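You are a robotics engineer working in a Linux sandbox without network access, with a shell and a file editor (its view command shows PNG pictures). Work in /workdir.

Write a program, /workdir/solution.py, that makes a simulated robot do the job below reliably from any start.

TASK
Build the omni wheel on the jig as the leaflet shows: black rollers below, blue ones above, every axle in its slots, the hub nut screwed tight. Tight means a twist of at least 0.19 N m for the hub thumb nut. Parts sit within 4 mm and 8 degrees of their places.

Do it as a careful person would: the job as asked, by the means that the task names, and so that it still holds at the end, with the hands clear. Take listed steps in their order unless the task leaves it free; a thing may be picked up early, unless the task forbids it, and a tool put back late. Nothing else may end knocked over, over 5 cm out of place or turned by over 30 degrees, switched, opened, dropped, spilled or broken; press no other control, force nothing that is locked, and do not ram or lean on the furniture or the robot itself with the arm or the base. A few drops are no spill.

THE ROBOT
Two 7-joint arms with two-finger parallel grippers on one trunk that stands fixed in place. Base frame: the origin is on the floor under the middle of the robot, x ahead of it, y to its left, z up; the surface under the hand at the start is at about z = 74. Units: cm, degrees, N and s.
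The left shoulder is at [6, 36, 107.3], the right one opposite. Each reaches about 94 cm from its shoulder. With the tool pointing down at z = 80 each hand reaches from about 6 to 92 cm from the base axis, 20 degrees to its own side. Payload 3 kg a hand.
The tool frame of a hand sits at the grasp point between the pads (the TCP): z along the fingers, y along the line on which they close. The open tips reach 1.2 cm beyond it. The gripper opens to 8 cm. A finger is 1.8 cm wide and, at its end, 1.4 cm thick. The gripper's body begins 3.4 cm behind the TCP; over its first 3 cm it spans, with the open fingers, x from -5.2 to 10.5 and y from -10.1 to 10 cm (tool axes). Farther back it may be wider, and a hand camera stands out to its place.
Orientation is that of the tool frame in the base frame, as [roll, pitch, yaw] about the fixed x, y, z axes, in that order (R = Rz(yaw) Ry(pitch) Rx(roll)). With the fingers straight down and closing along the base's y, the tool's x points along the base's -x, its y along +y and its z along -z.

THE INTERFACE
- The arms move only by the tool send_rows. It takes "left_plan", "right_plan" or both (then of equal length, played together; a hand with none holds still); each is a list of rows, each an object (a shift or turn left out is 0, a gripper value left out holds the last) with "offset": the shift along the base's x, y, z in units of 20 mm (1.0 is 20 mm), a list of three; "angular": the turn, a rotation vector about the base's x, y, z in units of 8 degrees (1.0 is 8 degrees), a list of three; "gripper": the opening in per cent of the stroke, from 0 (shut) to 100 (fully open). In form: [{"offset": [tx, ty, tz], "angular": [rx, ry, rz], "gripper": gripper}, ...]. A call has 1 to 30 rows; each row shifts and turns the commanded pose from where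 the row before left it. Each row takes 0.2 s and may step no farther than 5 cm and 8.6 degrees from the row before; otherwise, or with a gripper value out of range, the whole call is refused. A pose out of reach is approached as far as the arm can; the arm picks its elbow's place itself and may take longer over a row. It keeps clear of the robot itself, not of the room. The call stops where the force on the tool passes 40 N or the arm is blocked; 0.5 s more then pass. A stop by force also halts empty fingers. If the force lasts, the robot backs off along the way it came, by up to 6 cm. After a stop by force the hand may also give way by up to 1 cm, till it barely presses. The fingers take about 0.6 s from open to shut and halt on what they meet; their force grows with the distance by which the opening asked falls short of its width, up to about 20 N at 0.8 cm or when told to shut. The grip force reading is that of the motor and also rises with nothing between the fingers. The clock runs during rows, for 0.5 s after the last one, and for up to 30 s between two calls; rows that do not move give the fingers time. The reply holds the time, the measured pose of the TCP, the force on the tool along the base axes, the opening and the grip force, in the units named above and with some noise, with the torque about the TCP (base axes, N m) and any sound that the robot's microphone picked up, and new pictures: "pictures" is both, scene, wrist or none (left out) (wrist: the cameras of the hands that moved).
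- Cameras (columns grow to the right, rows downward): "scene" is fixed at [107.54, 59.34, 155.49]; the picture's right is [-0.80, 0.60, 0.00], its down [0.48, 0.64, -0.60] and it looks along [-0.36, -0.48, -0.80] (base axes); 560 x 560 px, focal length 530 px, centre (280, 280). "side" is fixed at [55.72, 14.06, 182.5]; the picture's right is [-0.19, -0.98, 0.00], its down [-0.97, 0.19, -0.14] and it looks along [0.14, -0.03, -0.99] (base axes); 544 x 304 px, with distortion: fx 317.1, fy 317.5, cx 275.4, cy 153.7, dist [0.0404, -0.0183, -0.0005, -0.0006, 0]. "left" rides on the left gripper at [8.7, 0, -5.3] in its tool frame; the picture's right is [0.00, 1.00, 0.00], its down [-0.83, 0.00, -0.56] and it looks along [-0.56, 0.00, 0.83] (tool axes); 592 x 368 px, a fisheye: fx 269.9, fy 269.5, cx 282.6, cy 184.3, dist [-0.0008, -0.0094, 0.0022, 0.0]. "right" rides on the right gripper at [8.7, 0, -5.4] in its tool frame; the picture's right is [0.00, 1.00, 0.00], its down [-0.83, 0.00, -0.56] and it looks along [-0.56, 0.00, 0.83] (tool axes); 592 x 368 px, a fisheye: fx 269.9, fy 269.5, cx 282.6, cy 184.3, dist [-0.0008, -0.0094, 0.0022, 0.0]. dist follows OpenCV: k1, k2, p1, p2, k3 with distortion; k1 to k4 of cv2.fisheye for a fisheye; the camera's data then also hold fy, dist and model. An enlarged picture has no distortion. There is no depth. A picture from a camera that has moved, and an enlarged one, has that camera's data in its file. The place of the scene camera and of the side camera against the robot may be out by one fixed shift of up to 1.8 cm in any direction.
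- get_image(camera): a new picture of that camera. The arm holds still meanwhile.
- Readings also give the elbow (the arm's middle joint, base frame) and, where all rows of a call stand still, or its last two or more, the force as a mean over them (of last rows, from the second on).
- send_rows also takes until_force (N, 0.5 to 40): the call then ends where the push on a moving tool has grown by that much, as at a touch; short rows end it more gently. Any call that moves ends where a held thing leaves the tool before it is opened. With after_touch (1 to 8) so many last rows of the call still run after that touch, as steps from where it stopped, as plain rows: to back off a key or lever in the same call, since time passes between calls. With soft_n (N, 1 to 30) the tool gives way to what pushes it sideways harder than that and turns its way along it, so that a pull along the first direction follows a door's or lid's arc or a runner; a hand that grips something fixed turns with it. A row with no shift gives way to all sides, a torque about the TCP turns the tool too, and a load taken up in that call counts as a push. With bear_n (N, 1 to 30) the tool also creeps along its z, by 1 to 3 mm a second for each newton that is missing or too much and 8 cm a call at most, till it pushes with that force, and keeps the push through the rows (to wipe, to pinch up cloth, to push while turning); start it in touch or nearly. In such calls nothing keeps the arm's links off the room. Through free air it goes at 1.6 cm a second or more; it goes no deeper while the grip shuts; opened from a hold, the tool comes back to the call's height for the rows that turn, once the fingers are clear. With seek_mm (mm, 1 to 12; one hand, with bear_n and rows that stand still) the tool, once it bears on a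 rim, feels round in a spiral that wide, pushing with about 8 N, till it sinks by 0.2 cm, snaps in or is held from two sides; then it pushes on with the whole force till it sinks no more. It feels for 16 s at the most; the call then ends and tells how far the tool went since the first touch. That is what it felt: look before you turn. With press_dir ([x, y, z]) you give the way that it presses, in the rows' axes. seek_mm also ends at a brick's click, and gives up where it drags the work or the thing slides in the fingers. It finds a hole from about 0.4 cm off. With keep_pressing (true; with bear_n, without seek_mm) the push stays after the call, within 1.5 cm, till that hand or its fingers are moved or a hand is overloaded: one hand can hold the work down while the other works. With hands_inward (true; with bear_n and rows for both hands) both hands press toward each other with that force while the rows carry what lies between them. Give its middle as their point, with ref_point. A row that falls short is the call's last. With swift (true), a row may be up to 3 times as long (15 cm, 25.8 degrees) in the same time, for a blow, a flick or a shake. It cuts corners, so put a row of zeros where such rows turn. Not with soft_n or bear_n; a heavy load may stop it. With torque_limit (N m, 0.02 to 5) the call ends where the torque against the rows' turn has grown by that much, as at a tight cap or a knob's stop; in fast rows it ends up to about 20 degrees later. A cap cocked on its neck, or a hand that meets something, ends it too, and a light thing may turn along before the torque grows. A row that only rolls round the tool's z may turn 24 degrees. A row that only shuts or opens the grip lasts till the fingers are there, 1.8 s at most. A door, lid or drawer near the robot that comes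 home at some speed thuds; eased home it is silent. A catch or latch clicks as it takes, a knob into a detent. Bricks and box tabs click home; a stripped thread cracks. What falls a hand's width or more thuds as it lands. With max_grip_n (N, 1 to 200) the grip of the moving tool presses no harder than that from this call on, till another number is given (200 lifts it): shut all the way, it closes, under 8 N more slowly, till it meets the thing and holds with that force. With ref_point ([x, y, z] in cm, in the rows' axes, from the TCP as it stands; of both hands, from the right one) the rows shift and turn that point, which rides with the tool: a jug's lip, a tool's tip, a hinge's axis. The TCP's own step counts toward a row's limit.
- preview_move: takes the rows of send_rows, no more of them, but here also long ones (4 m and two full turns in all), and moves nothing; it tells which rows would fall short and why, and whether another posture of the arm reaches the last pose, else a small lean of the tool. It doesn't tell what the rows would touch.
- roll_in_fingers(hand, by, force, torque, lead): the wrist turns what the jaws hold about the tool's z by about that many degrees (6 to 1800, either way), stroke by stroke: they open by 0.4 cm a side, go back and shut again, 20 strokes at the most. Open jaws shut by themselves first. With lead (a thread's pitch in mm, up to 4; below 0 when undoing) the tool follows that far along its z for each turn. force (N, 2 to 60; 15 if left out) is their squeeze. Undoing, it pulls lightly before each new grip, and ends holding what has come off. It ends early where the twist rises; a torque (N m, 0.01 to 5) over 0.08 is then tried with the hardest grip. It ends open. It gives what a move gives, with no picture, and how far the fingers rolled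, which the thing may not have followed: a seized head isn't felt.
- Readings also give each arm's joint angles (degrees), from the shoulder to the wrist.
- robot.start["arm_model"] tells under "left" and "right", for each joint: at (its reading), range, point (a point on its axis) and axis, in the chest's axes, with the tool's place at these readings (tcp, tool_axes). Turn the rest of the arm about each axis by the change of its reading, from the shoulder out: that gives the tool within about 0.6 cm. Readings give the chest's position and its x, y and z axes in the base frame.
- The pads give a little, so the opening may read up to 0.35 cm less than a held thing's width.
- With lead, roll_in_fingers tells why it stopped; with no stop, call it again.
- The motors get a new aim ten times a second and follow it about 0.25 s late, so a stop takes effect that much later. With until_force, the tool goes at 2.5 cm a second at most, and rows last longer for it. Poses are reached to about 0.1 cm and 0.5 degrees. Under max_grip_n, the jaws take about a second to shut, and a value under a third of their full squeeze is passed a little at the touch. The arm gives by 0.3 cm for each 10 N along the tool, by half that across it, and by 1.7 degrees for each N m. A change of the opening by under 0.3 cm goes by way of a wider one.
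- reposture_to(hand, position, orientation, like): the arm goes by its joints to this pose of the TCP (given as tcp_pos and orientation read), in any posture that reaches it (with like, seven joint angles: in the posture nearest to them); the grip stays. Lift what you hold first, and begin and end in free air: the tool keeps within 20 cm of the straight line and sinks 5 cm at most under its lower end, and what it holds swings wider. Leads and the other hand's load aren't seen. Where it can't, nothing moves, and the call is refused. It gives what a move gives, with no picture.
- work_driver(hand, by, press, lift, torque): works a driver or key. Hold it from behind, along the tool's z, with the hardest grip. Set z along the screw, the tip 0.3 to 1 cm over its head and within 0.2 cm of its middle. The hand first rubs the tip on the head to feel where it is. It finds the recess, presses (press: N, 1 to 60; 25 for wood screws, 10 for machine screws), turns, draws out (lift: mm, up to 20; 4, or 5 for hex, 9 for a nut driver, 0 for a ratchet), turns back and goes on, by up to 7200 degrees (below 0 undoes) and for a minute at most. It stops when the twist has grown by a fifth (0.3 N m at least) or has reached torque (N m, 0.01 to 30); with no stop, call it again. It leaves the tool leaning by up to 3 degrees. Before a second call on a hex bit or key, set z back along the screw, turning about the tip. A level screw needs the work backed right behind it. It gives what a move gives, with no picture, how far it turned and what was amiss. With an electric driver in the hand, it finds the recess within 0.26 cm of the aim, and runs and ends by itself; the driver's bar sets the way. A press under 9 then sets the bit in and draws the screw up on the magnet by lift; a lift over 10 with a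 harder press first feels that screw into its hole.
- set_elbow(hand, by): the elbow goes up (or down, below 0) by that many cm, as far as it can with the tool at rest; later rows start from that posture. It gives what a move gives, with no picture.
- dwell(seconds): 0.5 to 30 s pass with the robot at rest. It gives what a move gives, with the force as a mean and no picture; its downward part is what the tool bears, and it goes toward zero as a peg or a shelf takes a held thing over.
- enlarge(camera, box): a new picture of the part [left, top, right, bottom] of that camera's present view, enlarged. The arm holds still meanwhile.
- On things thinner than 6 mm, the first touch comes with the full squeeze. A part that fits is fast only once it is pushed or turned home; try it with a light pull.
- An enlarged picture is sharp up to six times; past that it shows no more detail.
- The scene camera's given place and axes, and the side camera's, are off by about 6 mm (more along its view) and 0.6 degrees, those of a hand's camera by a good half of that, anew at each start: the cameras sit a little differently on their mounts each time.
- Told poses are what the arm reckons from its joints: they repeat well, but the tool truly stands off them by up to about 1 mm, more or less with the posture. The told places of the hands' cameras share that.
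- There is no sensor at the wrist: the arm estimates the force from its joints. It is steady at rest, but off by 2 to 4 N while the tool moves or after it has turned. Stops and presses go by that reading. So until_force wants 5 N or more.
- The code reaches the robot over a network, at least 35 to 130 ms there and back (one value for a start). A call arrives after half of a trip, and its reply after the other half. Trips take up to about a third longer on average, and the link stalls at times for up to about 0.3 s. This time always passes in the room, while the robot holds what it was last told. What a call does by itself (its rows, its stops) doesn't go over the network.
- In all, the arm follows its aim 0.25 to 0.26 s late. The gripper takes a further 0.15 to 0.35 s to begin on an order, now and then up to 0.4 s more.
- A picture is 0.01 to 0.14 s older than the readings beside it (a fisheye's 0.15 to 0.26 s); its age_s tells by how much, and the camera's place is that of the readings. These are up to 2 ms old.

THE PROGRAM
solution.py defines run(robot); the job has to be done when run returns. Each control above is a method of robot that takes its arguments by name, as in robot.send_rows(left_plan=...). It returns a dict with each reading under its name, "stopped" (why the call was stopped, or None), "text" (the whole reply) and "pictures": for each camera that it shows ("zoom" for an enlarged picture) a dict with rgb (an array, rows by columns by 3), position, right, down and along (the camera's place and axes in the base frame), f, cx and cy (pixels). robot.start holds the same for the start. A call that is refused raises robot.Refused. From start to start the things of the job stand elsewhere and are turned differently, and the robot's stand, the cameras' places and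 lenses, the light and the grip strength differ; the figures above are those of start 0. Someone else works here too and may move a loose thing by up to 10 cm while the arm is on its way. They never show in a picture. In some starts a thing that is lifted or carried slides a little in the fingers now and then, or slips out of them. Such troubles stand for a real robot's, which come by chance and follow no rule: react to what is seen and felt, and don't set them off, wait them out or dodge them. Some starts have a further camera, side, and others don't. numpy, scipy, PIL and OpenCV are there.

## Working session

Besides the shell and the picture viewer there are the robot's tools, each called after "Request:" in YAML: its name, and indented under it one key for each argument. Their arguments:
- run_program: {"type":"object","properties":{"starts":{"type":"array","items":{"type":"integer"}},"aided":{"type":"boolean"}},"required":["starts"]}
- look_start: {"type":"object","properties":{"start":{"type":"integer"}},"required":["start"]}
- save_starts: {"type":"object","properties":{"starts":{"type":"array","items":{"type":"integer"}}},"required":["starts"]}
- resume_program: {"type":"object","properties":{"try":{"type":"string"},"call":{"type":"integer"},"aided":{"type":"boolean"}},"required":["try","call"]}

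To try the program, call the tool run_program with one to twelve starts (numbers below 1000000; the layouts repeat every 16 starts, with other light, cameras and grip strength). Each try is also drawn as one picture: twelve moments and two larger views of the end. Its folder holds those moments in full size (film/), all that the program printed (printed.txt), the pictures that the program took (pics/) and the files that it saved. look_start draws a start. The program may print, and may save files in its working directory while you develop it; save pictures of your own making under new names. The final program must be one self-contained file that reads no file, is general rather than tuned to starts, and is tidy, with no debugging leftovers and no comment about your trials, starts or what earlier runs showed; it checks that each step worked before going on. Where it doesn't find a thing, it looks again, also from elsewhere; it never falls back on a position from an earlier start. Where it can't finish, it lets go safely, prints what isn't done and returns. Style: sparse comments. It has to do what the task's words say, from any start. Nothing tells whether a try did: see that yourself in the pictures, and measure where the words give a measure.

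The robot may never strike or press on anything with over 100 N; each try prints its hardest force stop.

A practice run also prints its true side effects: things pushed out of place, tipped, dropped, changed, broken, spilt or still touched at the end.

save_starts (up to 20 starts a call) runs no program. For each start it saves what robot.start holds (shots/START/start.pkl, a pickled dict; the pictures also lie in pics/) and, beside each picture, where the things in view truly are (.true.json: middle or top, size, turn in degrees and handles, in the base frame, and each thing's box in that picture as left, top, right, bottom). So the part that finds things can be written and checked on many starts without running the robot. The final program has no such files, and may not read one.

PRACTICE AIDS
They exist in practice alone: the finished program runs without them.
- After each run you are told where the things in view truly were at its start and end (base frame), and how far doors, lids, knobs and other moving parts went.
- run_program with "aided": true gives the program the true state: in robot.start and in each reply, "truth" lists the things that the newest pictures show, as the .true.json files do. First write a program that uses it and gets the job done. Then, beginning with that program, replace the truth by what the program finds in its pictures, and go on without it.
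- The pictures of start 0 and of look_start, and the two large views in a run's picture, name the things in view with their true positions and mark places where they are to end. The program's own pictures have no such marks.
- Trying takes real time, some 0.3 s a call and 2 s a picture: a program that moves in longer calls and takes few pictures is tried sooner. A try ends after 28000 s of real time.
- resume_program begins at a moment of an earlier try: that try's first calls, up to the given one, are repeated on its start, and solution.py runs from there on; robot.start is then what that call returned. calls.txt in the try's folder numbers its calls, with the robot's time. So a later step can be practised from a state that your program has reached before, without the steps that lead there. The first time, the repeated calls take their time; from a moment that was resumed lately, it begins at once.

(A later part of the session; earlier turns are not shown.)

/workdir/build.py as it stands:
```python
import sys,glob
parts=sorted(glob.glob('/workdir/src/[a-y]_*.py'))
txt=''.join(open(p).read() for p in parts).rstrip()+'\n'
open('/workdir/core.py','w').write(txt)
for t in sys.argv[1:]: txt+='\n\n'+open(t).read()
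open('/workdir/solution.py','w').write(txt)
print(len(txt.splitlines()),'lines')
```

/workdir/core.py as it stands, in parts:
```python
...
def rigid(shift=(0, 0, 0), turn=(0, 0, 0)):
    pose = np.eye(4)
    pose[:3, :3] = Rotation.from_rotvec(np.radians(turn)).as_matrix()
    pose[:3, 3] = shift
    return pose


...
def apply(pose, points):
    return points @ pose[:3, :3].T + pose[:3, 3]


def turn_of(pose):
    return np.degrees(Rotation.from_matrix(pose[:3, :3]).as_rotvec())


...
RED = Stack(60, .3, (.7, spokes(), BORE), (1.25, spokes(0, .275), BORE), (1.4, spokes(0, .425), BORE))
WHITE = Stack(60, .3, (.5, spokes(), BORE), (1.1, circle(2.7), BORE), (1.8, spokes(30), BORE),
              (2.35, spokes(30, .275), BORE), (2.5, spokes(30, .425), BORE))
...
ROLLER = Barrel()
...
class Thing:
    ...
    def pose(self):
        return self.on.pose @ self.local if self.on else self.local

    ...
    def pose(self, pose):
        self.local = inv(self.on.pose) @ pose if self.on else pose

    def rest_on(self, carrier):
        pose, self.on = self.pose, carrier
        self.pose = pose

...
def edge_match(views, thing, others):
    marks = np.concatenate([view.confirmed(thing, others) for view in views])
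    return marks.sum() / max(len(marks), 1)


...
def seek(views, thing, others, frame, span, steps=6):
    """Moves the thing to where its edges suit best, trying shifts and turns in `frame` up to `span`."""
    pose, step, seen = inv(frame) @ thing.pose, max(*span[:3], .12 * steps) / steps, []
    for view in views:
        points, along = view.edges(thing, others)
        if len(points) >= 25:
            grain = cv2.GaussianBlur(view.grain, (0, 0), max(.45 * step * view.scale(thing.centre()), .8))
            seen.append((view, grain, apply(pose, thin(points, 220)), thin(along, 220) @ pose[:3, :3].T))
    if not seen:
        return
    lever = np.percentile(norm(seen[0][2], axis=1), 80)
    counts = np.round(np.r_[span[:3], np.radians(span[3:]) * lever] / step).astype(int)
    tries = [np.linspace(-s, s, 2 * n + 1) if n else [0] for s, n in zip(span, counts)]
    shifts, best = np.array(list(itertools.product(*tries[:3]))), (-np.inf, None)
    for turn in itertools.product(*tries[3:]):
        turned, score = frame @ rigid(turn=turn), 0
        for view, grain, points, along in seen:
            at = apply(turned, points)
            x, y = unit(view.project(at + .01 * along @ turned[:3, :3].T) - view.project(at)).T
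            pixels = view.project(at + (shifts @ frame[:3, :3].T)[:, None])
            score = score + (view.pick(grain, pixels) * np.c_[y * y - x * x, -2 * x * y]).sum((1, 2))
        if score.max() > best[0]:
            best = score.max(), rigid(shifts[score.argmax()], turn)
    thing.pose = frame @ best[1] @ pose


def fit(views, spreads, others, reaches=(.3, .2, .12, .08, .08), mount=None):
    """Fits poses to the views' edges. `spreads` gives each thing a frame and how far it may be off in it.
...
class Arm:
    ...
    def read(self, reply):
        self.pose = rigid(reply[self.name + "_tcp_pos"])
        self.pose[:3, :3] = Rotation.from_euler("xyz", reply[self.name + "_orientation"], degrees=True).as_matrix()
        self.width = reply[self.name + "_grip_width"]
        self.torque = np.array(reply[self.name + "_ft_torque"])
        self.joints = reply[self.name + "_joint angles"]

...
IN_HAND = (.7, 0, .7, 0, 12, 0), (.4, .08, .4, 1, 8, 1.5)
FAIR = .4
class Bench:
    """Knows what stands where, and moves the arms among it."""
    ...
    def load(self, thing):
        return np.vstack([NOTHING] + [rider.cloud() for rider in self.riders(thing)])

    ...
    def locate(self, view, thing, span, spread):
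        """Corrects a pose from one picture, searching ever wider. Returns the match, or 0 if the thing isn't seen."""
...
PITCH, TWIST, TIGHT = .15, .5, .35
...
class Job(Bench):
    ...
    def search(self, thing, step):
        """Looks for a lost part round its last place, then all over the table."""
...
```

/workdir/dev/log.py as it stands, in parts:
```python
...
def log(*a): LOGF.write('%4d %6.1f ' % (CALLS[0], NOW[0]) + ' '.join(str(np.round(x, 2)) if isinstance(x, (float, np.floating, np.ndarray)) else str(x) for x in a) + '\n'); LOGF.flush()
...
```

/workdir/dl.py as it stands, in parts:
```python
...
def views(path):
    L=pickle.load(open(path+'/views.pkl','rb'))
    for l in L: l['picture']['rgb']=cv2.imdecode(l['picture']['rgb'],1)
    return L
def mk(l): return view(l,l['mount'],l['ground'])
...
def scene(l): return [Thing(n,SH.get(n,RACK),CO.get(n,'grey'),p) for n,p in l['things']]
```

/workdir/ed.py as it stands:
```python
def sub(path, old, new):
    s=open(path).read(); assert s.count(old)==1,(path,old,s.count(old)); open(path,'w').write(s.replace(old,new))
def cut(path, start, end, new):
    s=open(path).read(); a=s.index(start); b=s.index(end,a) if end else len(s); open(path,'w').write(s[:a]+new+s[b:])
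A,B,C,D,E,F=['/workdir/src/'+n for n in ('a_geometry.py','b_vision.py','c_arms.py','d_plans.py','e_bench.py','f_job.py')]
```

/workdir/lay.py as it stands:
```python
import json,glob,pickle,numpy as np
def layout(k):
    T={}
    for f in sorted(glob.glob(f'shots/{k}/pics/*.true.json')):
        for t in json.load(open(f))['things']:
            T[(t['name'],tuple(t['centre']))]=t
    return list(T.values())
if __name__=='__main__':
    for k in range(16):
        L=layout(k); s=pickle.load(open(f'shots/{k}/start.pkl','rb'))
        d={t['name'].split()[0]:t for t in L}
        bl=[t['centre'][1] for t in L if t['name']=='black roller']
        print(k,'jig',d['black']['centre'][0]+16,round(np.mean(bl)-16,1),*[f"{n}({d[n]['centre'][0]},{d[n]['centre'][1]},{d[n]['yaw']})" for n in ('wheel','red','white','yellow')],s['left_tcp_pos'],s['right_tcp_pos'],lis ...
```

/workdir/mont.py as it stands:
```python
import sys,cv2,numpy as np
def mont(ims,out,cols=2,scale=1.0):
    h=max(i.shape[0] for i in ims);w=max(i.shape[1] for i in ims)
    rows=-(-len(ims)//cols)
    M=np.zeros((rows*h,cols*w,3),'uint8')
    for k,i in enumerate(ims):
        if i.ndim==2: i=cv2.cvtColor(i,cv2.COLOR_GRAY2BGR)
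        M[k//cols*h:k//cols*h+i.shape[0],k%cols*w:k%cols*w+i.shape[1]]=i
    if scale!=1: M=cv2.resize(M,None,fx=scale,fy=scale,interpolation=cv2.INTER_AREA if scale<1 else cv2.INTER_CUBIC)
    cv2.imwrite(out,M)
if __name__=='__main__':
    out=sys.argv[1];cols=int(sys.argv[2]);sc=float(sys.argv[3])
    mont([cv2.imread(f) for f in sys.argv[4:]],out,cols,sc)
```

```bash
cd /workdir; grep "torque_limit" runs/021_start57/log.txt | sed 's/  */ /g; s/\[ /[/g; s/err \[[^]]*\]//' | cut -c1-170 | head -12; echo; sed -n '/LEFT 0.06/,$p' runs/021_start63/log.txt | grep -v "SNAP\|route\|STOP\|locate [0-9]* cover" | sed 's/  */ /g; s/\[ /[/g; s/err \[[^]]*\]//; s/ F \[[^]]*\]//; s/follow [a-z]*//' | cut -c1-120 | head -90 | awk '{ if ($0 ~ /^ ?[0-9]+ [0-9.]+ +2 None/) { n=split($0,a,"T \\["); split(a[2],b,"]"); m=split(b[1],c," "); w=$0; sub(/.* w /,"",w); sub(/ .*/,"",w); printf "%s(%s) ", c[m], w } else print "\n" $0 }' | grep -v '^$'
```

```text
 367 742.0 follow right 12 None {'torque_limit': 0.8}  [0.14 0.02 0.07] w 4.05 F [-0.7 -0.6 2.3] T [0.5 -0.24 0.13] j3 31.4
 377 777.8 follow left 36 None {'torque_limit': 0.8}  [0.17 0.01 -0.27] w 4.01 F [-2.2 -0.3 2.1] T [0.09 0. -0.08] j3 49.2
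 384 800.9 follow left 36 None {'torque_limit': 0.8}  [0.04 0.01 97.93] w 4.08 F [-3.5 -3. 0.1] T [-0.41 -0.18 0.74] j3 39.0
 407 834.1 follow left 36 None {'torque_limit': 0.8}  [0.11 0.23 115.55] w 4.03 F [-3. -2.1 0.2] T [-0.41 -0.33 0.83] j3 35.8
 430 867.1 follow left 36 None {'torque_limit': 0.8}  [0. -0.11 93.51] w 4.01 F [-2.1 -2.5 0.3] T [-0.25 -0.07 0.62] j3 36.8
 453 901.3 follow left 36 None {'torque_limit': 0.8}  [0.18 0.1 87.81] w 4.08 F [-1.6 -1.1 0.2] T [-0.59 -0.26 0.79] j3 35.9
 476 936.1 follow left 36 None {'torque_limit': 0.8}  [0.48 0.2 93.29] w 4.08 F [-1.6 -2.2 -0.5] T [-0.37 -0.14 0.72] j3 34.0
 499 973.3 follow left 36 None {'torque_limit': 0.8}  [0.2 0.04 103.67] w 4.03 F [-2.9 -2.6 -1.4] T [-0.36 -0.26 0.76] j3 33.0
 522 1006.5 follow left 36 None {'torque_limit': 0.8}  [0.26 0.03 137.11] w 4.08 F [-2.2 -2.1 -0.6] T [-0.09 -0.14 0.68] j3 24.8
 545 1036.1 follow left 30 None {'torque_limit': 0.5}  [-0.34 -0.49 148.29] w 4.03 F [-1.5 -2.4 1.4] T [-0.06 -0.21 0.44] j3 15.3
 568 1062.6 follow left 30 None {'torque_limit': 0.5}  [0.33 0.27 161.87] w 4.01 F [-1.8 -1.2 1.3] T [-0.23 -0.07 0.25] j3 11.0

 487 1063.8 LEFT 0.06 [-0. -0.01 1.56 0.03 0.01 -85.57]
-0.08(5.85) 
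 489 1067.5  1 0 {}  [-0.05 0.15 0.02] w 4.03 T [0.11 -0.09 -0.09] j3 36.3
 490 1070.0  15 None {'torque_limit': 0.5}  [0.48 -0.12 69.06] w 4.03 T [-0.06 0.04 0.08] j3 30.6
 491 1071.3  1 5.8 {}  [-0. 0. 0.1] w 5.85 T [0.03 0.06 0.08] j3 30.6
 492 1073.0  1 0 {}  [-0. 0. 0.1] w 4.03 T [0.08 0.11 0.03] j3 30.6
 493 1073.8  1 None {}  [-0.1 -0.17 0.86] w 4.03 T [0.08 0.04 0.49] j3 29.9
 494 1074.5  1 None {}  [-0. -0. 0.6] w 4.08 T [0.04 0.33 0.47] j3 29.1
 495 1075.3  1 None {}  [0.08 -0.06 0.5 ] w 4.08 T [-0.01 0.36 0.43] j3 28.4
 496 1076.0  1 None {}  [0.13 0.15 0.44] w 4.11 T [-0.03 0.34 0.4 ] j3 27.7
 497 1076.8  1 None {}  [-0.08 0.35 0.54] w 4.11 T [0.06 0.2 0.28] j3 26.8
 498 1077.6  1 None {}  [0. 0.14 0.12] w 4.11 T [0.07 0.23 0.36] j3 25.9
 499 1078.3  1 None {}  [0.15 0.13 0.44] w 4.08 T [-0.13 0.31 0.28] j3 25.2
 500 1079.1  1 None {}  [-0.02 0.36 0.04] w 4.03 T [0.11 0.2 0.15] j3 24.2
 501 1079.8  1 None {}  [0.06 -0.08 0.3 ] w 4.0 T [0.02 0.17 0.24] j3 23.4
 502 1080.6  1 None {}  [0.1 -0.17 0.3 ] w 4.0 T [0.08 0.15 0.41] j3 22.6
 503 1081.3  1 None {}  [-0.22 -0.01 0.66] w 4.03 T [0.22 0.12 0.49] j3 21.7
 504 1082.1  1 None {}  [-0.04 0.09 0.8 ] w 4.06 T [-0.02 0.21 0.56] j3 20.9
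 505 1082.9  1 None {}  [-0.04 0.09 0.6 ] w 4.08 T [-0.08 0.15 0.42] j3 20.0
 506 1083.6  1 None {}  [0.03 0.22 0.32] w 4.11 T [0.03 0.08 0.5 ] j3 19.2
 507 1084.4  1 None {}  [0.04 0.22 0.42] w 4.11 T [-0.06 0.15 0.42] j3 18.4
 508 1085.5  1 5.8 {}  [0.04 0.22 -0.08] w 5.8 T [-0.11 0.23 0.15] j3 18.2
 508 1085.5 TWIST 0.27
 509 1088.5  12 None {}  [0. 0. 0.26] w 5.8 T [-0.12 -0.05 0.03] j3 36.3
 510 1088.5 locate 129 nut match 0.95 moved [0. -0.01 -0.02] [0.05 -0.02 4.91] at [78.05 -1.04 83.1 0.08 -0.02 -52.87]
 510 1088.5 SITS thread_left nut [0.01 -1.16 0.06]
 510 1088.5 LEFT 0.04 [-0. -0.01 1.54 0.07 -0.01 -80.66]
0.03(5.8) 
 512 1092.7  1 0 {}  [0.07 -0.04 -0.02] w 4.11 T [-0.15 -0.14 0.06] j3 36.1
 513 1096.4  15 None {'torque_limit': 0.5}  [-0.13 -0.13 65.27] w 4.08 T [0.16 0.25 0.14] j3 28.9
 514 1097.5  1 5.8 {}  [-0. -0. 0.] w 5.77 T [0.06 0.27 0.11] j3 29.0
 515 1099.2  1 0 {}  [0.05 0.08 0.02] w 4.08 T [0.1 0.3 0.14] j3 29.0
 516 1099.9  1 None {}  [0.06 0.08 0.62] w 4.08 T [-0.13 0.24 0.36] j3 28.4
 517 1100.7  1 None {}  [0.06 0.08 0.42] w 4.11 T [0.16 0.35 0.33] j3 27.5
 518 1101.5  1 None {}  [0.07 0.07 0.62] w 4.11 T [0.07 0.28 0.24] j3 26.8
 519 1102.2  1 None {}  [0.14 -0. 0.22] w 4.11 T [0.12 0.36 0.24] j3 25.9
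 520 1103.0  1 None {}  [0.14 -0.01 0.12] w 4.11 T [-0.04 0.42 0.2 ] j3 25.1
 521 1103.7  1 None {}  [0.22 0.05 0.34] w 4.08 T [0.05 0.25 0.25] j3 24.3
 522 1104.6  1 None {}  [0.22 0.04 -0.16] w 4.06 T [-0.07 0.23 0.05] j3 23.3
 523 1105.3  1 None {}  [0.22 0.02 0.04] w 4.03 T [0. 0.23 0.18] j3 22.5
 524 1106.1  1 None {}  [-0.02 0.22 0.42] w 4.03 T [0.11 0.3 0.54] j3 21.7
 525 1106.8  1 None {}  [-0.05 0.09 0.7 ] w 4.03 T [0.18 0.32 0.6 ] j3 20.9
 526 1107.6  1 None {}  [-0.08 0.18 0.3 ] w 4.08 T [-0.08 0.42 0.57] j3 19.9
 527 1108.3  1 None {}  [0.02 0.22 0.42] w 4.11 T [0.03 0.29 0.61] j3 19.1
 528 1109.1  1 None {}  [0.03 0.22 0.42] w 4.11 T [0.25 0.36 0.52] j3 18.3
 529 1109.9  1 None {}  [0.14 0.24 0.13] w 4.11 T [0.22 0.35 0.38] j3 17.4
 530 1110.6  1 None {}  [0.15 0.24 0.13] w 4.11 T [0.11 0.45 0.37] j3 16.6
 531 1111.6  1 5.8 {}  [0.15 0.24 0.13] w 5.8 T [0.09 0.48 0.13] j3 16.6
 531 1111.6 TWIST 0.24
 532 1114.5  12 None {}  [0.18 -0.25 0.4 ] w 5.8 T [0.12 0.04 -0.07] j3 36.2
 533 1114.5 locate 130 nut match 0.95 moved [0. -0.02 0.01] [0.03 0.03 0.16] at [78.12 -1.13 83.1 0.08 -0.04 -53. ]
 533 1114.5 SITS thread_left nut [0.02 -1.15 0.04]
 533 1114.5 LEFT 0.05 [-0. -0.02 1.55 0.03 0.04 -80.51]
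-0.01(5.8) 
 535 1117.3  1 0 {}  [-0.15 0.14 0.19] w 4.11 T [0.08 0.06 -0.04] j3 35.9
 536 1121.1  15 None {'torque_limit': 0.5}  [0.05 0.21 34.67] w 4.11 T [-0.02 0.26 0.09] j3 20.5
 537 1122.2  1 5.8 {}  [0. -0. 0.5] w 5.8 T [0. 0.24 0.18] j3 20.6
 538 1123.9  1 0 {}  [-0.09 -0.04 0.58] w 4.08 T [-0.11 0.19 0.21] j3 20.5
 539 1124.7  1 None {}  [-0.09 -0.04 0.48] w 4.08 T [0. 0.25 0.23] j3 19.7
 540 1125.4  1 None {}  [-0.09 -0.04 0.88] w 4.11 T [0.03 0.31 0.45] j3 18.9
 541 1126.2  1 None {}  [-0.09 -0.03 0.78] w 4.11 T [-0.04 0.16 0.39] j3 18.0
 542 1126.9  1 None {}  [-0.12 0.07 0.68] w 4.11 T [-0.08 0.28 0.22] j3 17.2
 543 1127.7  1 None {}  [-0.02 0.1 0.4 ] w 4.11 T [0.13 0.42 0.33] j3 16.4
 544 1128.4  1 None {}  [-0.02 0.1 0.5 ] w 4.08 T [-0.04 0.28 0.3 ] j3 15.6
 545 1129.2  1 None {}  [-0.01 0.1 0.5 ] w 4.08 T [0.36 0.34 0.37] j3 14.8
 546 1129.9  1 None {}  [0.1 0. 0.62] w 4.06 T [0.17 0.31 0.29] j3 14.0
 547 1130.7  1 None {}  [0.1 0. 1.02] w 4.03 T [0.13 0.32 0.51] j3 13.3
 548 1131.5  1 None {}  [0.1 -0. 1.02] w 4.03 T [-0.07 0.19 0.54] j3 12.6
 549 1132.2  1 None {}  [0.09 -0.11 0.92] w 4.08 T [-0.08 0.19 0.54] j3 11.7
 550 1133.0  1 None {}  [0.08 -0.11 0.92] w 4.11 T [0.14 0.34 0.57] j3 10.9
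 551 1133.7  1 None {}  [0.08 -0.12 1.02] w 4.11 T [0. 0.36 0.42] j3 10.2
 552 1134.5  1 None {}  [0.16 -0.15 0.53] w 4.11 T [0.18 0.46 0.46] j3 9.4
 553 1135.3  1 None {}  [0.06 -0.13 0.82] w 4.11 T [-0.06 0.43 0.36] j3 8.7
 554 1136.4  1 5.8 {}  [0.06 -0.13 0.32] w 5.8 T [-0.03 0.41 0.22] j3 8.6
 554 1136.4 TWIST 0.14
 555 1140.3  16 None {}  [0.12 -0.06 0.41] w 5.8 T [-0.08 0.09 -0.01] j3 35.0
 556 1140.3 locate 131 nut match 0.95 moved [0.01 -0. -0.01] [0.07 -0.02 0.14] at [78.1 -1.11 83.04 -0.01 0.01 -52.95]
 556 1140.3 SITS thread_left nut [0.01 -1.16 0.07]
 556 1140.3 LEFT 0.04 [0. -0.01 1.54 0.08 -0. -80.36]
-0.05(5.8) 
 558 1142.7  1 0 {}  [-0.07 0.04 0.13] w 4.11 T [0.06 -0.01 -0.07] j3 34.9
 559 1144.2  15 None {'torque_limit': 0.5}  [-0.25 -0.12 97.47] w 4.03 T [-0.19 0.2 0.08] j3 34.3
 560 1145.1  1 5.8 {}  [-0. -0. 0.] w 5.82 T [-0.15 0.22 0.07] j3 34.3
 561 1146.8  1 0 {}  [-0. -0. 0.] w 4.03 T [-0.1 0.19 0.07] j3 34.3
 562 1147.6  1 None {}  [-0.01 -0.1 0.98] w 4.03 T [0.14 0.43 0.61] j3 33.9
 563 1148.7  1 5.8 {}  [-0. 0. 0.] w 5.85 T [0.12 0.28 0.04] j3 33.8
 563 1148.7 TWIST 0.57
 564 1149.9  3 None {}  [0.13 0.25 0.29] w 5.85 T [0.07 0.08 0.02] j3 36.4
 565 1149.9 locate 132 nut match 0.95 moved [0. -0. -0.] [0.09 -0.05 0.28] at [78.1 -1.11 82.97 -0.01 0.06 -53.03]
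 565 1149.9 SITS thread_left nut [0.01 -1.16 0.1 ]
```

```bash
cd /workdir; ls runs/021_start48/o10[3-9]* runs/021_start48/o11[0-9]*; python3 mont.py v/m.jpg 3 .62 runs/021_start48/o103_fit.jpg runs/021_start48/o104_fit.jpg runs/021_start48/o106_fit.jpg runs/021_start48/o108_fit.jpg runs/021_start48/o112_fit.jpg runs/021_start48/o114_fit.jpg; sed -n '/RESULT cover \[0.01 0.97/,/RESULT cover.*0\.0/p' runs/021_start48/log.txt | grep -v "SNAP\|route\|STOP\|FILLED\|SITS filled\|follow" | sed 's/  */ /g; s/\[ /[/g; s/ T \[.*//' | cut -c1-175 | head -30
cat > t.py <<'E'
import re,glob,numpy as np
for f in sorted(glob.glob('runs/02[01]_*/log.txt')):
    L=open(f).read().split('\n'); out=[]
    for i,l in enumerate(L):
        if ' TWIST ' in l:
            T=[];j=i-1
            while True:
                m=re.search(r'follow \w+ (\d+) (\S+) .* T \[([^\]]*)\]',L[j]); j-=1
                if not m: continue
                T.append(float(m[3].split()[-1]))
                if m[2]=='0': break
            T=T[::-1]
            if len(T)>2: out.append('%.2f/%.2f/%d'%(T[-2]-T[-1],max(T[1:-1])-T[-1],len(T)-2))
    print(f[5:16],' '.join(out))
E
python3 t.py
```

```text
runs/021_start48/o103_fit.jpg
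runs/021_start48/o104_fit.jpg
runs/021_start48/o105_fit.jpg
runs/021_start48/o106_fit.jpg
runs/021_start48/o107_fit.jpg
runs/021_start48/o108_fit.jpg
runs/021_start48/o109_fit.jpg
runs/021_start48/o110_fit.jpg
runs/021_start48/o111_fit.jpg
runs/021_start48/o112_fit.jpg
runs/021_start48/o113_fit.jpg
runs/021_start48/o114_fit.jpg
runs/021_start48/o115_fit.jpg
runs/021_start48/o116_find.jpg
runs/021_start48/o117_find.jpg
runs/021_start48/o118_settle.jpg
runs/021_start48/o119_settle.jpg
 350 931.5 RESULT cover [0.01 0.97 0.71]
 352 963.4 locate 113 white plate match 0.62 moved [0.01 0. -0.02] [0.66 -0.05 -0.04] at [78.04 9.12 78.98 0.56 0.46 -87.47]
 352 963.4 held 113 cover match 0.0 moved [0. 0. 0.] [0. -0. 0.] at [77.9 9.17 83.48 -0.06 -0.03 -27.24]
 355 996.8 locate 114 white plate match 0.53 moved [0. 0.01 -0.01] [0.47 0.33 -0.64] at [78.04 9.13 78.99 0.12 0.62 -88.11]
 355 996.8 held 114 cover match 0.45 moved [0.03 -0.01 -0.47] [0.43 0.21 -0.83] at [78.09 9.09 81.96 0.28 0.37 -28.57]
 355 996.8 RESULT cover [0.04 0.47 0.12]
020_start34 0.08/0.08/14 0.13/0.18/12 0.07/0.15/13 0.03/0.15/12 0.08/0.08/14 -0.07/0.01/10 -0.03/0.07/13 -0.13/-0.01/12 0.10/0.10/15 -0.04/0.09/13 -0.01/0.07/10 0.09/0.09/14 0.04/0.17/13 -0.09/0.06/10 0.06/0.06/15 -0.07/-0.07/7 -0.09/0.01/14 -0.06/0.03/15 0.28/0.28/14 0.54/0.54/1
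020_start38 -0.01/0.05/7 0.10/0.12/15 0.02/0.02/1 0.10/0.10/15 0.75/0.75/1
020_start40 0.55/0.55/2
020_start45 0.00/0.17/15 0.26/0.26/8 0.52/0.52/10
021_start48 0.07/0.11/14 0.34/0.49/15 0.40/0.54/15
021_start49 -0.04/0.02/15 0.59/0.59/8
021_start51 0.59/0.59/1
021_start52 0.02/0.18/15 0.47/0.47/3
021_start53 0.09/0.16/14 0.50/0.50/1
021_start55 0.82/0.82/11
021_start57 -0.07/0.15/15 0.12/0.19/15 0.14/0.14/15 0.03/0.16/15 0.03/0.03/15 0.00/0.06/15 0.04/0.04/15 0.02/0.02/15 0.76/0.76/4
021_start58 0.00/0.16/14 0.60/0.60/1
021_start59 0.05/0.17/15 0.42/0.42/1
021_start60 0.50/0.50/7
021_start62 0.01/0.12/14 0.47/0.47/1
021_start63 0.09/0.15/14 0.05/0.14/15 0.27/0.41/15 0.24/0.48/15 0.14/0.35/15 0.57/0.57/1
```

View /workdir/v/m.jpg

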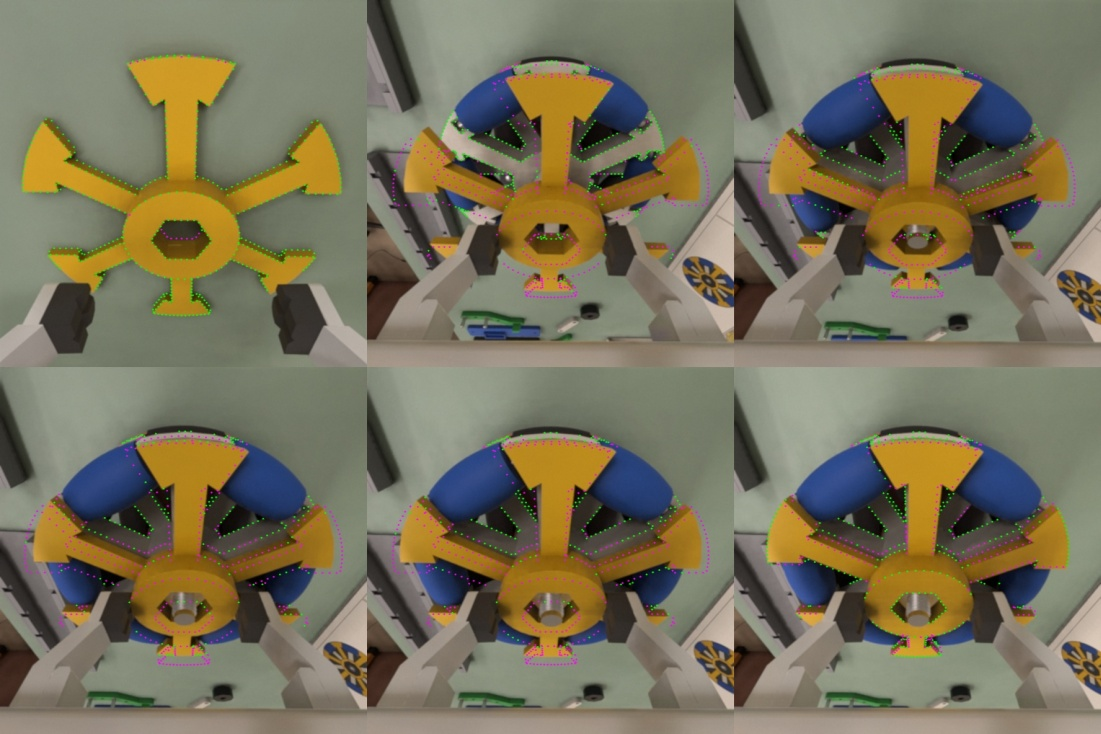

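```bash
cd /workdir; cat dl.py | head -50; grep -h " held " runs/02[01]_*/log.txt | sed 's/\[ */[/g; s/  */ /g; s/^ //' | python3 -c "
import sys,re,numpy as np
for l in sys.stdin:
    m=re.search(r'held (\d+) (.*) match (\S+) moved \[([^\]]*)\] \[([^\]]*)\]',l)
    d=np.array(m[4].split(),float); r=np.array(m[5].split(),float)
    if float(m[3])<.6 or np.linalg.norm(d)>.3 or np.linalg.norm(r)>3.5: print(l.split()[0],m[1],m[2],m[3],d,r)
" | grep -v "cover 0.0" | head -60
```

```text
from dv import *
import core
def views(path):
    L=pickle.load(open(path+'/views.pkl','rb'))
    for l in L: l['picture']['rgb']=cv2.imdecode(l['picture']['rgb'],1)
    return L
def mk(l): return view(l,l['mount'],l['ground'])
SH={'red plate':RED,'white plate':WHITE,'hub':HUB,'jig':JIG,'cover':COVER,'nut':NUT,'black roller':ROLLER,'blue roller':ROLLER}
CO={'red plate':'red','white plate':'pale','hub':'pale','jig':'grey','cover':'yellow','nut':'black','black roller':'black','blue roller':'blue'}
def scene(l): return [Thing(n,SH.get(n,RACK),CO.get(n,'grey'),p) for n,p in l['things']]
146 46 hub 0.59 [ 0.12  0.02 -0.  ] [-0.49 -0.98 -0.9 ]Traceback (most recent call last):
  File "<string>", line 5, in <module>
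    d=np.array(m[4].split(),float); r=np.array(m[5].split(),float)
               ~^^^
TypeError: 'NoneType' object is not subscriptable
```

```bash
cd /workdir; export OMP_NUM_THREADS=1; cat dv.py; cat > hs.py <<'E'
import sys,re,glob,numpy as np
for f in sorted(sum([glob.glob('runs/%s*/log.txt'%a) for a in sys.argv[1:]],[])):
  for l in open(f):
    m=re.search(r'held (\d+) (.*) match (\S+) moved \[([^\]]*)\] \[([^\]]*)\]',l)
    if not m: continue
    d=np.array(m[4].split(),float); r=np.array(m[5].split(),float)
    if float(m[3])<.55 or np.linalg.norm(d)>.35 or np.linalg.norm(r)>4: print(f[5:16],l.split()[0],m[1],m[2],m[3],d,r)
E
python3 hs.py 020 021 | grep -v "start48.*cover 0.0" | head -70
cat > t.py <<'E'
from dl import *
import time
L=views('runs/021_start48'); l=L[103]; v=mk(l); T=scene(l); c=[t for t in T if t.name=='cover'][0]; p0=c.pose
for span,steps in (((1.4,0,1.4,0,24,0),6),((1.5,0,1.5,0,12,0),10),((1.5,0,1.5,12,12,0),6),((1.5,0,1.5,8,12,8),6)):
    c.pose=p0; t=time.process_time(); seek([v],c,T,v.tool,span,steps); d=inv(v.tool)@c.pose@inv(p0)@v.tool
    fit([v],{c:(v.tool,(.4,.3,.4,4,8,4))},T); e=inv(v.tool)@c.pose@inv(p0)@v.tool
    print(span,d[:3,3],turn_of(d),'->',e[:3,3],turn_of(e),edge_match([v],c,T),time.process_time()-t)
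E
python3 t.py
```

```text
import pickle,glob,json,numpy as np,cv2,time
from core import *
from types import SimpleNamespace as NS
from mont import mont
from lay import layout
np.set_printoptions(precision=2,suppress=True,linewidth=190)
def load(k):
    return pickle.load(open(glob.glob(f'runs/00[89]_start{k}/log.pkl')[0],'rb'))
def view(l,mount=np.eye(4),g=None): return View(l['picture'],NS(mount=mount,pose=l['tool'],width=l['width'],ground=g))
def truth(k):
    L=layout(k%16); d={t['name'].split()[0]:t for t in L}; T={}
    for n,key,sh in (('hub','wheel',HUB),('red','red',RED),('white','white',WHITE),('yellow','yellow',COVER)):
        t=d[key]; T[n]=Thing(n,sh,n,rigid((*t['centre'][:2],74),(0,0,t['yaw'])))
    for c in ('black','blue'):
        m=np.mean([t['centre'] for t in L if t['name']==c+' roller'],0)
        T[c+'rack']=Thing(c+'rack',RACK,'grey',rigid((m[0],m[1],74)))
        for i,y in enumerate(RACK_PLACES): T[c+str(i)]=Thing(c,ROLLER,c,rigid((m[0],m[1]+y,75.6)))
    T['jig']=Thing('jig',JIG,'dark',rigid((m[0]+16,m[1]+16,74)))
    return T
def draw(v,things,others=None,scale=1):
    im=cv2.resize(np.uint8(v.rgb[:,:,::-1]),None,fx=scale,fy=scale,interpolation=cv2.INTER_CUBIC)
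    for t in things:
        P,A=v.edges(t,others if others is not None else things)
        if len(P)==0: continue
        X=apply(t.pose,P); n,off,w=v.measure(X,A@t.pose[:3,:3].T,4)
        for q,o,ww in zip(v.project(X),off,w):
            cv2.circle(im,tuple(int(x) for x in ((q+.5)*scale-.5)*16),12,(0,255,0) if abs(o)<1.2 and ww>.15 else (255,0,255),-1,cv2.LINE_AA,4)
    return im
020_start40 174 55 hub 0.0 [-0. -0. -0.] [-0.  0.  0.]
020_start45 218 67 blue roller 0.49 [-0.08  0.01  0.01] [0.19 0.06 1.09]
021_start48 355 114 cover 0.45 [ 0.03 -0.01 -0.47] [ 0.43  0.21 -0.83]
021_start51 40 15 hub 0.71 [ 0.08  0.15 -0.42] [-0.56 -0.19  1.09]
021_start51 300 92 hub 0.0 [0. 0. 0.] [-0. -0.  0.]
021_start51 303 93 hub 0.0 [ 0. -0.  0.] [-0. -0.  0.]
021_start58 355 110 cover 0.93 [ 0.05 -0.08 -0.37] [ 0.25  0.09 -1.28]
021_start60 110 35 black roller 0.93 [ 0.04 -0.24 -0.59] [-0.04  0.76  0.21]
021_start60 143 45 hub 0.0 [0. 0. 0.] [ 0.  0. -0.]
021_start60 285 88 hub 0.0 [-0. -0.  0.] [0. 0. 0.]
021_start60 288 89 hub 0.0 [ 0. -0.  0.] [ 0.  0. -0.]
(1.4, 0, 1.4, 0, 24, 0) [-0.   0.   0.7] [-0.   -1.71 -0.  ] -> [ 0.01 -0.03  0.63] [-0.4  -1.72  1.13] 0.42257217 0.150260163
(1.5, 0, 1.5, 0, 12, 0) [-0.   0.   0.6] [ 0.   -2.18 -0.  ] -> [-0.01  0.01  0.59] [-0.38 -1.3   1.52] 0.6153087 0.2499018329999998
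(1.5, 0, 1.5, 12, 12, 0) [-0.   0.   0.5] [-2. -2. -0.] -> [-0.01  0.03  0.57] [-0.34 -1.28  1.84] 0.79734486 0.6287270949999999
(1.5, 0, 1.5, 8, 12, 8) [-0.   0.   0.5] [ 0. -2.  2.] -> [-0.02  0.03  0.58] [-0.21 -1.17  1.99] 0.79201424 3.9202880440000003
```

```bash
cd /workdir; python3 mont.py v/m.jpg 3 .62 runs/021_start51/o092_fit.jpg runs/021_start51/o093_fit.jpg runs/021_start51/o094_fit.jpg runs/021_start60/o044_fit.jpg runs/021_start60/o045_fit.jpg runs/021_start60/o046_fit.jpg; grep -E "^ *(29[0-9]|30[0-9]) " runs/021_start51/log.txt | grep "held\|locate\|RESULT" | sed 's/  */ /g; s/\[ /[/g' | cut -c1-150
```

```text
 291 561.2 locate 90 hub match 0.88 moved [-0.07 -0.03 -0.02] [0.03 -0.02 1.91] at [78.04 -6.15 75.41 0.07 -0.05 91.96]
 296 567.8 locate 91 jig match 0.0 moved [0. 0. 0.] [0. 0. -0.] at [78.02 -6.18 74. -0. -0. -179.94]
 296 567.8 held 91 hub match 0.95 moved [0.09 0.08 -0.01] [0.46 0.2 0.26] at [78.11 -6.1 77.32 0.7 -0.24 92.22]
 300 574.7 locate 92 jig match 0.0 moved [0. 0. 0.] [0. 0. -0.] at [78.02 -6.18 74. -0. -0. -179.94]
 300 574.7 held 92 hub match 0.0 moved [0. 0. 0.] [-0. -0. 0.] at [77.97 -6.22 77.64 -0.02 0.06 -29.87]
 303 577.9 locate 93 jig match 0.0 moved [0. 0. 0.] [0. 0. -0.] at [78.02 -6.18 74. -0. -0. -179.94]
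 303 577.9 held 93 hub match 0.0 moved [0. -0. 0.] [-0. -0. 0.] at [78. -6.16 75.4 -0.02 0.06 -29.87]
 303 577.9 RESULT hub [0.03 -0.1 0.06]
 306 581.5 locate 94 jig match 0.96 moved [0.07 0.06 -0.05] [-0. 0.05 0.05] at [78.09 -6.12 73.95 -0.08 -0.01 -179.9 ]
 306 581.5 locate 94 hub match 0.89 moved [0.04 -0. -0.05] [-0.19 -0.32 -0.23] at [78.13 -6.12 75.41 -0.12 -0.32 -30.13]
 308 585.8 locate 95 blue roller match 0.91 moved [-0.08 -0.03 0.06] [-0. 0.04 -0.03] at [62.02 -15.16 75.7 0.01 0.03 -0.14]
```

View /workdir/v/m.jpg

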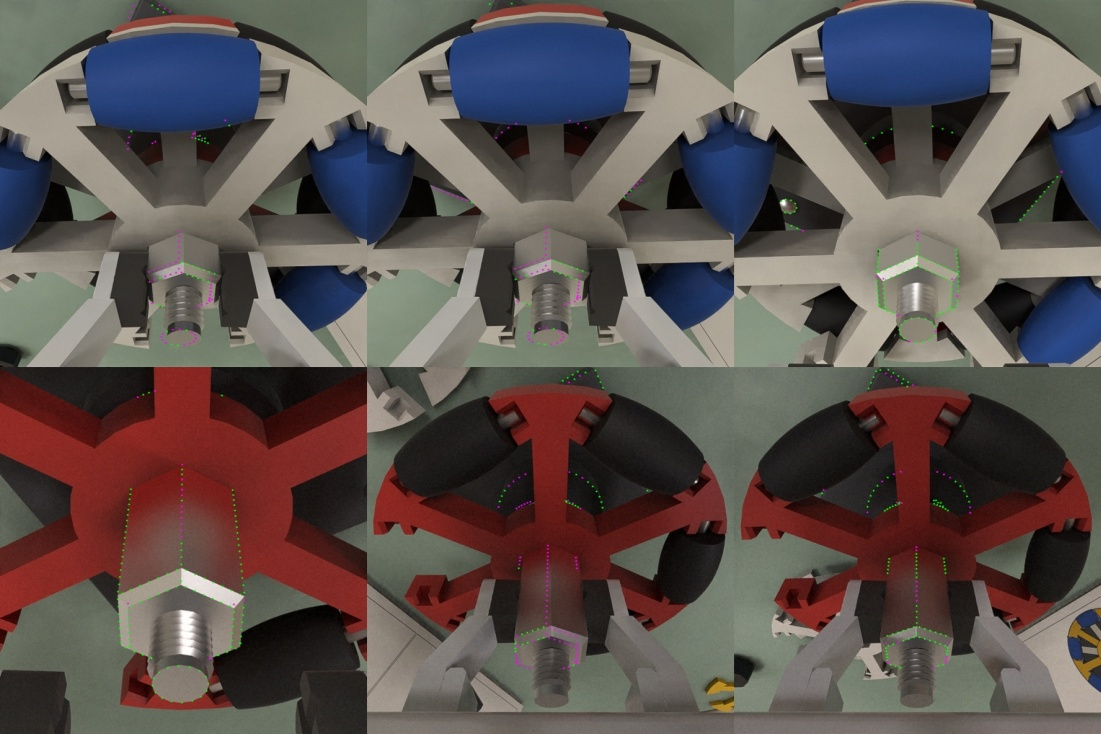

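```bash
cd /workdir; export OMP_NUM_THREADS=1; cat > t_hand.py <<'E'
from dl import *
import re,sys,os,collections
def cases():
    if os.path.exists('v/hand.pkl'): return pickle.load(open('v/hand.pkl','rb'))
    g=np.random.default_rng(0); C=[]
    for d in sorted(glob.glob('runs/02[01]_*')):
        L=pickle.load(open(d+'/views.pkl','rb')); log=open(d+'/log.txt').read()
        for m in re.finditer(r'held (\d+) (.*) match (\S+) moved .* at \[([^\]]*)\]',log):
            if float(m[3])<.5 or g.random()<(.035 if 'roller' in m[2] else .1 if m[2]=='hub' else .2):
                l=L[int(m[1])-1]; at=np.array(m[4].split(),float); C.append((d[5:]+':'+m[1],l,m[2],float(m[3]),rigid(at[:3],at[3:])))
    pickle.dump(C,open('v/hand.pkl','wb')); return C
def test(C,locate,span,spread,seed=1):
    g=np.random.default_rng(seed); R=collections.defaultdict(list); bad=[]; t0=time.process_time()
    for tag,l,name,match,at in C:
        l=dict(l,picture=dict(l['picture'],rgb=cv2.imdecode(l['picture']['rgb'],1))); v=mk(l); T=scene(l)
        c=min([t for t in T if t.name==name],key=lambda t:norm(t.pose[:3,3]-at[:3,3]))
        B=NS(things=T); arm=v.arm; arm.pose=v.tool; arm.on=None
        if name=='hub':
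            for t in T:
                if t is not c and t.shape in (RED,WHITE,ROLLER) and norm((t.pose-c.pose)[:2,3])<7 and t.pose[2,3]>77: t.rest_on(c)
        c.rest_on(arm)
        if match<.5:
            R['failed '+name].append(locate(B,v,c,span,spread)); continue
        c.pose=at; locate(B,v,c,span,spread); ref=c.pose
        for size in (.5,1):
            move=rigid(g.uniform(-1,1,3)*(.6,.15,1)*size,g.uniform(-1,1,3)*(2,14,3)*size)
            c.pose=v.tool@move@inv(v.tool)@ref; m=locate(B,v,c,span,spread); e=inv(ref)@c.pose
            ang=norm(turn_of(e)[1:] if c.shape is ROLLER else turn_of(e)); ok=norm(e[:3,3])<.13 and ang<2
            R[name.split()[-1] if 'roller' in name else name].append(ok)
            if not ok: bad.append('%s %s m%.2f e%.2f/%.1f'%(tag,name,m,norm(e[:3,3]),ang))
    print({k:(np.round(x,2).tolist() if 'failed' in k else '%d/%d'%(sum(x),len(x))) for k,x in R.items()},'cpu',round(time.process_time()-t0)); return bad
if __name__=='__main__':
    C=cases(); print(len(C)); print('\n'.join(test(C,Bench.locate,*IN_HAND)[:int(sys.argv[1])]))
E
python3 t_hand.py 0
```

```text
89
{'hub': '21/30', 'roller': '20/46', 'failed hub': [0, 0, 0, 0, 0, 0], 'cover': '7/10', 'red plate': '9/20', 'white plate': '14/28', 'failed blue roller': [0.49000000953674316], 'failed cover': [0, 0, 0, 0, 0, 0, 0, 0, 0, 0, 0], 'nut': '7/8'} cpu 29
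```

```bash
cd /workdir; export OMP_NUM_THREADS=1; cat > t.py <<'E'
from ed import *
sub(B,"""    pose, step, seen = inv(frame) @ thing.pose, max(*span[:3], .12 * steps) / steps, []
    for view in views:
""","""    pose, step, seen = inv(frame) @ thing.pose, max(*span[:3], .12 * steps) / steps, []
    ways = np.r_[span[:3], np.radians(span[3:]) * np.percentile(norm(apply(pose, thing.shape.cloud), axis=1), 70)]
    while np.prod(2 * np.round(ways / step) + 1) > 50000:
        step *= 1.1
    for view in views:
""")
sub(B,"""    lever = np.percentile(norm(seen[0][2], axis=1), 80)
    counts = np.round(np.r_[span[:3], np.radians(span[3:]) * lever] / step).astype(int)
    tries = [np.linspace(-s, s, 2 * n + 1) if n else [0] for s, n in zip(span, counts)]
""","""    tries = [np.linspace(-s, s, 2 * n + 1) if n else [0] for s, n in zip(span, np.round(ways / step).astype(int))]
""")
E
python3 t.py; python3 build.py dev/log.py; cat > t2.py <<'E'
from t_hand import *
C=cases()
def make(reaches,widths,again):
  def locate(self, view, thing, span, spread):
    start, frame = thing.pose, view.tool if thing.on is view.arm else thing.frame()
    best = FAIR, 0, start
    for width in widths:
        thing.pose = start
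        seek([view], thing, self.things, frame, width * np.array(span))
        fit([view], {thing: (frame, spread)}, self.things, reaches)
        match = edge_match([view], thing, self.things)
        if again and match<.85:
            fit([view], {thing: (frame, spread)}, self.things, reaches)
            match = edge_match([view], thing, self.things)
        best = max(best, (match - .04 * width, match, thing.pose), key=lambda found: found[0])
        if match > .75:
            break
    _, match, thing.pose = best
    return match
  return locate
r0=(.15,.12,.08,.06,.06); r1=(.25,.2,.15,.12,.08,.06,.06); r2=(.2,.2,.15,.15,.1,.1,.06,.06)
S1=(.6,.12,.6,0,10,2),(.4,.15,.4,2,8,3)
V=[(r0,range(3),0,IN_HAND),(r0,range(3),0,S1),(r0,range(3),1,S1),(r1,range(3),0,S1),(r2,range(3),0,S1),(r2,range(3),1,S1)]
for k in map(int,sys.argv[1:]):
    r,w,a,S=V[k]; print(k,end=' '); test(C,make(r,w,a),*S)
E
(python3 t2.py 0 1 2 > v/a.txt &  python3 t2.py 3 4 5 > v/b.txt; wait); cat v/a.txt v/b.txt | sed 's/000[0-9]*//g; s/999[0-9]*//g' | cut -c1-420
```

```text
1634 lines
0 {'hub': '20/30', 'roller': '19/46', 'failed hub': [0.0, 0.0, 0.0, 0.0, 0.92, 0.75], 'cover': '7/10', 'red plate': '9/20', 'white plate': '14/28', 'failed blue roller': [0.56], 'failed cover': [0, 0, 0, 0, 0, 0, 0, 0, 0, 0, 0], 'nut': '6/8'} cpu 31
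1 {'hub': '25/30', 'roller': '32/46', 'failed hub': [0.8, 0.94, 0.93, 0.77, 0.93, 0.95], 'cover': '10/10', 'red plate': '19/20', 'white plate': '23/28', 'failed blue roller': [0.88], 'failed cover': [0.79, 0.82, 0.8, 0.81, 0.81, 0.81, 0.83, 0.85, 0.81, 0.81, 0.83], 'nut': '7/8'} cpu 95
2 {'hub': '28/30', 'roller': '36/46', 'failed hub': [0.8, 0.94, 0.93, 0.77, 0.93, 0.93], 'cover': '10/10', 'red plate': '20/20', 'white plate': '25/28', 'failed blue roller': [0.82], 'failed cover': [0.77, 0.83, 0.8, 0.82, 0.83, 0.8, 0.85, 0.85, 0.82, 0.8, 0.85], 'nut': '7/8'} cpu 91
3 {'hub': '28/30', 'roller': '36/46', 'failed hub': [0.8, 0.94, 0.93, 0.77, 0.93, 0.95], 'cover': '10/10', 'red plate': '20/20', 'white plate': '27/28', 'failed blue roller': [0.87], 'failed cover': [0.77, 0.83, 0.86, 0.82, 0.85, 0.81, 0.85, 0.81, 0.82, 0.8, 0.85], 'nut': '8/8'} cpu 96
4 {'hub': '28/30', 'roller': '36/46', 'failed hub': [0.8, 0.94, 0.93, 0.77, 0.93, 0.95], 'cover': '10/10', 'red plate': '20/20', 'white plate': '27/28', 'failed blue roller': [0.8], 'failed cover': [0.77, 0.82, 0.85, 0.82, 0.83, 0.81, 0.85, 0.82, 0.82, 0.81, 0.85], 'nut': '8/8'} cpu 83
5 {'hub': '28/30', 'roller': '40/46', 'failed hub': [0.8, 0.94, 0.93, 0.77, 0.93, 0.95], 'cover': '10/10', 'red plate': '20/20', 'white plate': '28/28', 'failed blue roller': [0.8], 'failed cover': [0.76, 0.82, 0.85, 0.82, 0.83, 0.81, 0.85, 0.82, 0.82, 0.8, 0.85], 'nut': '8/8'} cpu 88
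```

```bash
cd /workdir; export OMP_NUM_THREADS=1; cat > t2.py <<'E'
from t_hand import *
C=cases()
def make(good,rounds):
  def locate(self, view, thing, span, spread):
    start, frame = thing.pose, view.tool if thing.on is view.arm else thing.frame()
    best = FAIR, 0, start
    for width in range(3):
        thing.pose = start
        seek([view], thing, self.things, frame, width * np.array(span))
        for reaches in rounds[not width:]:
            fit([view], {thing: (frame, spread)}, self.things, reaches)
        match = edge_match([view], thing, self.things)
        best = max(best, (match - .04 * width, match, thing.pose), key=lambda found: found[0])
        if match > good:
            break
    _, match, thing.pose = best
    return match
  return locate
r0=(.15,.12,.08,.06,.06)
S1=(.6,.12,.6,0,10,2),(.4,.15,.4,2,8,3)
V=[(.75,[(.25,.2,.2,.15,.15),r0],S1),(.8,[(.25,.2,.2,.15,.15),r0],((.6,.1,.6,0,10,2),(.4,.15,.4,4,8,4)))]
for k in map(int,sys.argv[1:]):
    g,r,S=V[k]; print(k,end=' '); print(test(C,make(g,r),*S))
E
(python3 t2.py 0 > v/a.txt &  python3 t2.py 1 > v/b.txt; wait); cat v/a.txt v/b.txt | sed 's/000[0-9]*//g; s/999[0-9]*//g' | cut -c1-720
```

```text
0 {'hub': '28/30', 'roller': '38/46', 'failed hub': [0.8, 0.94, 0.93, 0.77, 0.93, 0.95], 'cover': '10/10', 'red plate': '20/20', 'white plate': '28/28', 'failed blue roller': [0.88], 'failed cover': [0.77, 0.83, 0.85, 0.82, 0.85, 0.81, 0.85, 0.82, 0.82, 0.8, 0.85], 'nut': '8/8'} cpu 110
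['020_start34:33 black roller m0.79 e0.42/2.0', '020_start34:33 black roller m0.78 e0.53/2.8', '020_start34:46 hub m0.73 e0.37/5.9', '020_start38:81 blue roller m0.73 e0.37/6.7', '021_start55:74 blue roller m0.76 e0.12/2.4', '021_start57:76 blue roller m0.59 e0.32/7.5', '021_start60:26 black roller m0.86 e0.19/2.4', '021_start62:52 black roller m0.57 e1.02/11.3', '021_start63:79 blue roller m0.61 e0.48/1.7', '021_start63:84 hub m0.88 e0.20/1.3']
1 {'hub': '28/30', 'roller': '37/46', 'failed hub': [0.8, 0.94, 0.93, 0.77, 0.93, 0.95], 'cover': '10/10', 'red plate': '20/20', 'white plate': '28/28', 'failed blue roller': [0.87], 'failed cover': [0.77, 0.82, 0.85, 0.82, 0.85, 0.8, 0.85, 0.82, 0.81, 0.8, 0.85], 'nut': '8/8'} cpu 118
['020_start34:33 black roller m0.80 e0.42/2.0', '020_start34:33 black roller m0.80 e0.42/2.1', '020_start34:46 hub m0.71 e0.72/13.3', '020_start38:81 blue roller m0.76 e0.42/10.2', '021_start57:76 blue roller m0.62 e0.25/7.2', '021_start60:26 black roller m0.86 e0.18/2.3', '021_start62:52 black roller m0.89 e0.14/0.6', '021_start62:52 black roller m0.00 e1.06/3.8', '021_start63:79 blue roller m0.63 e0.43/1.5', '021_start63:79 blue roller m0.72 e0.27/6.3', '021_start63:84 hub m0.90 e0.16/1.0']
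```

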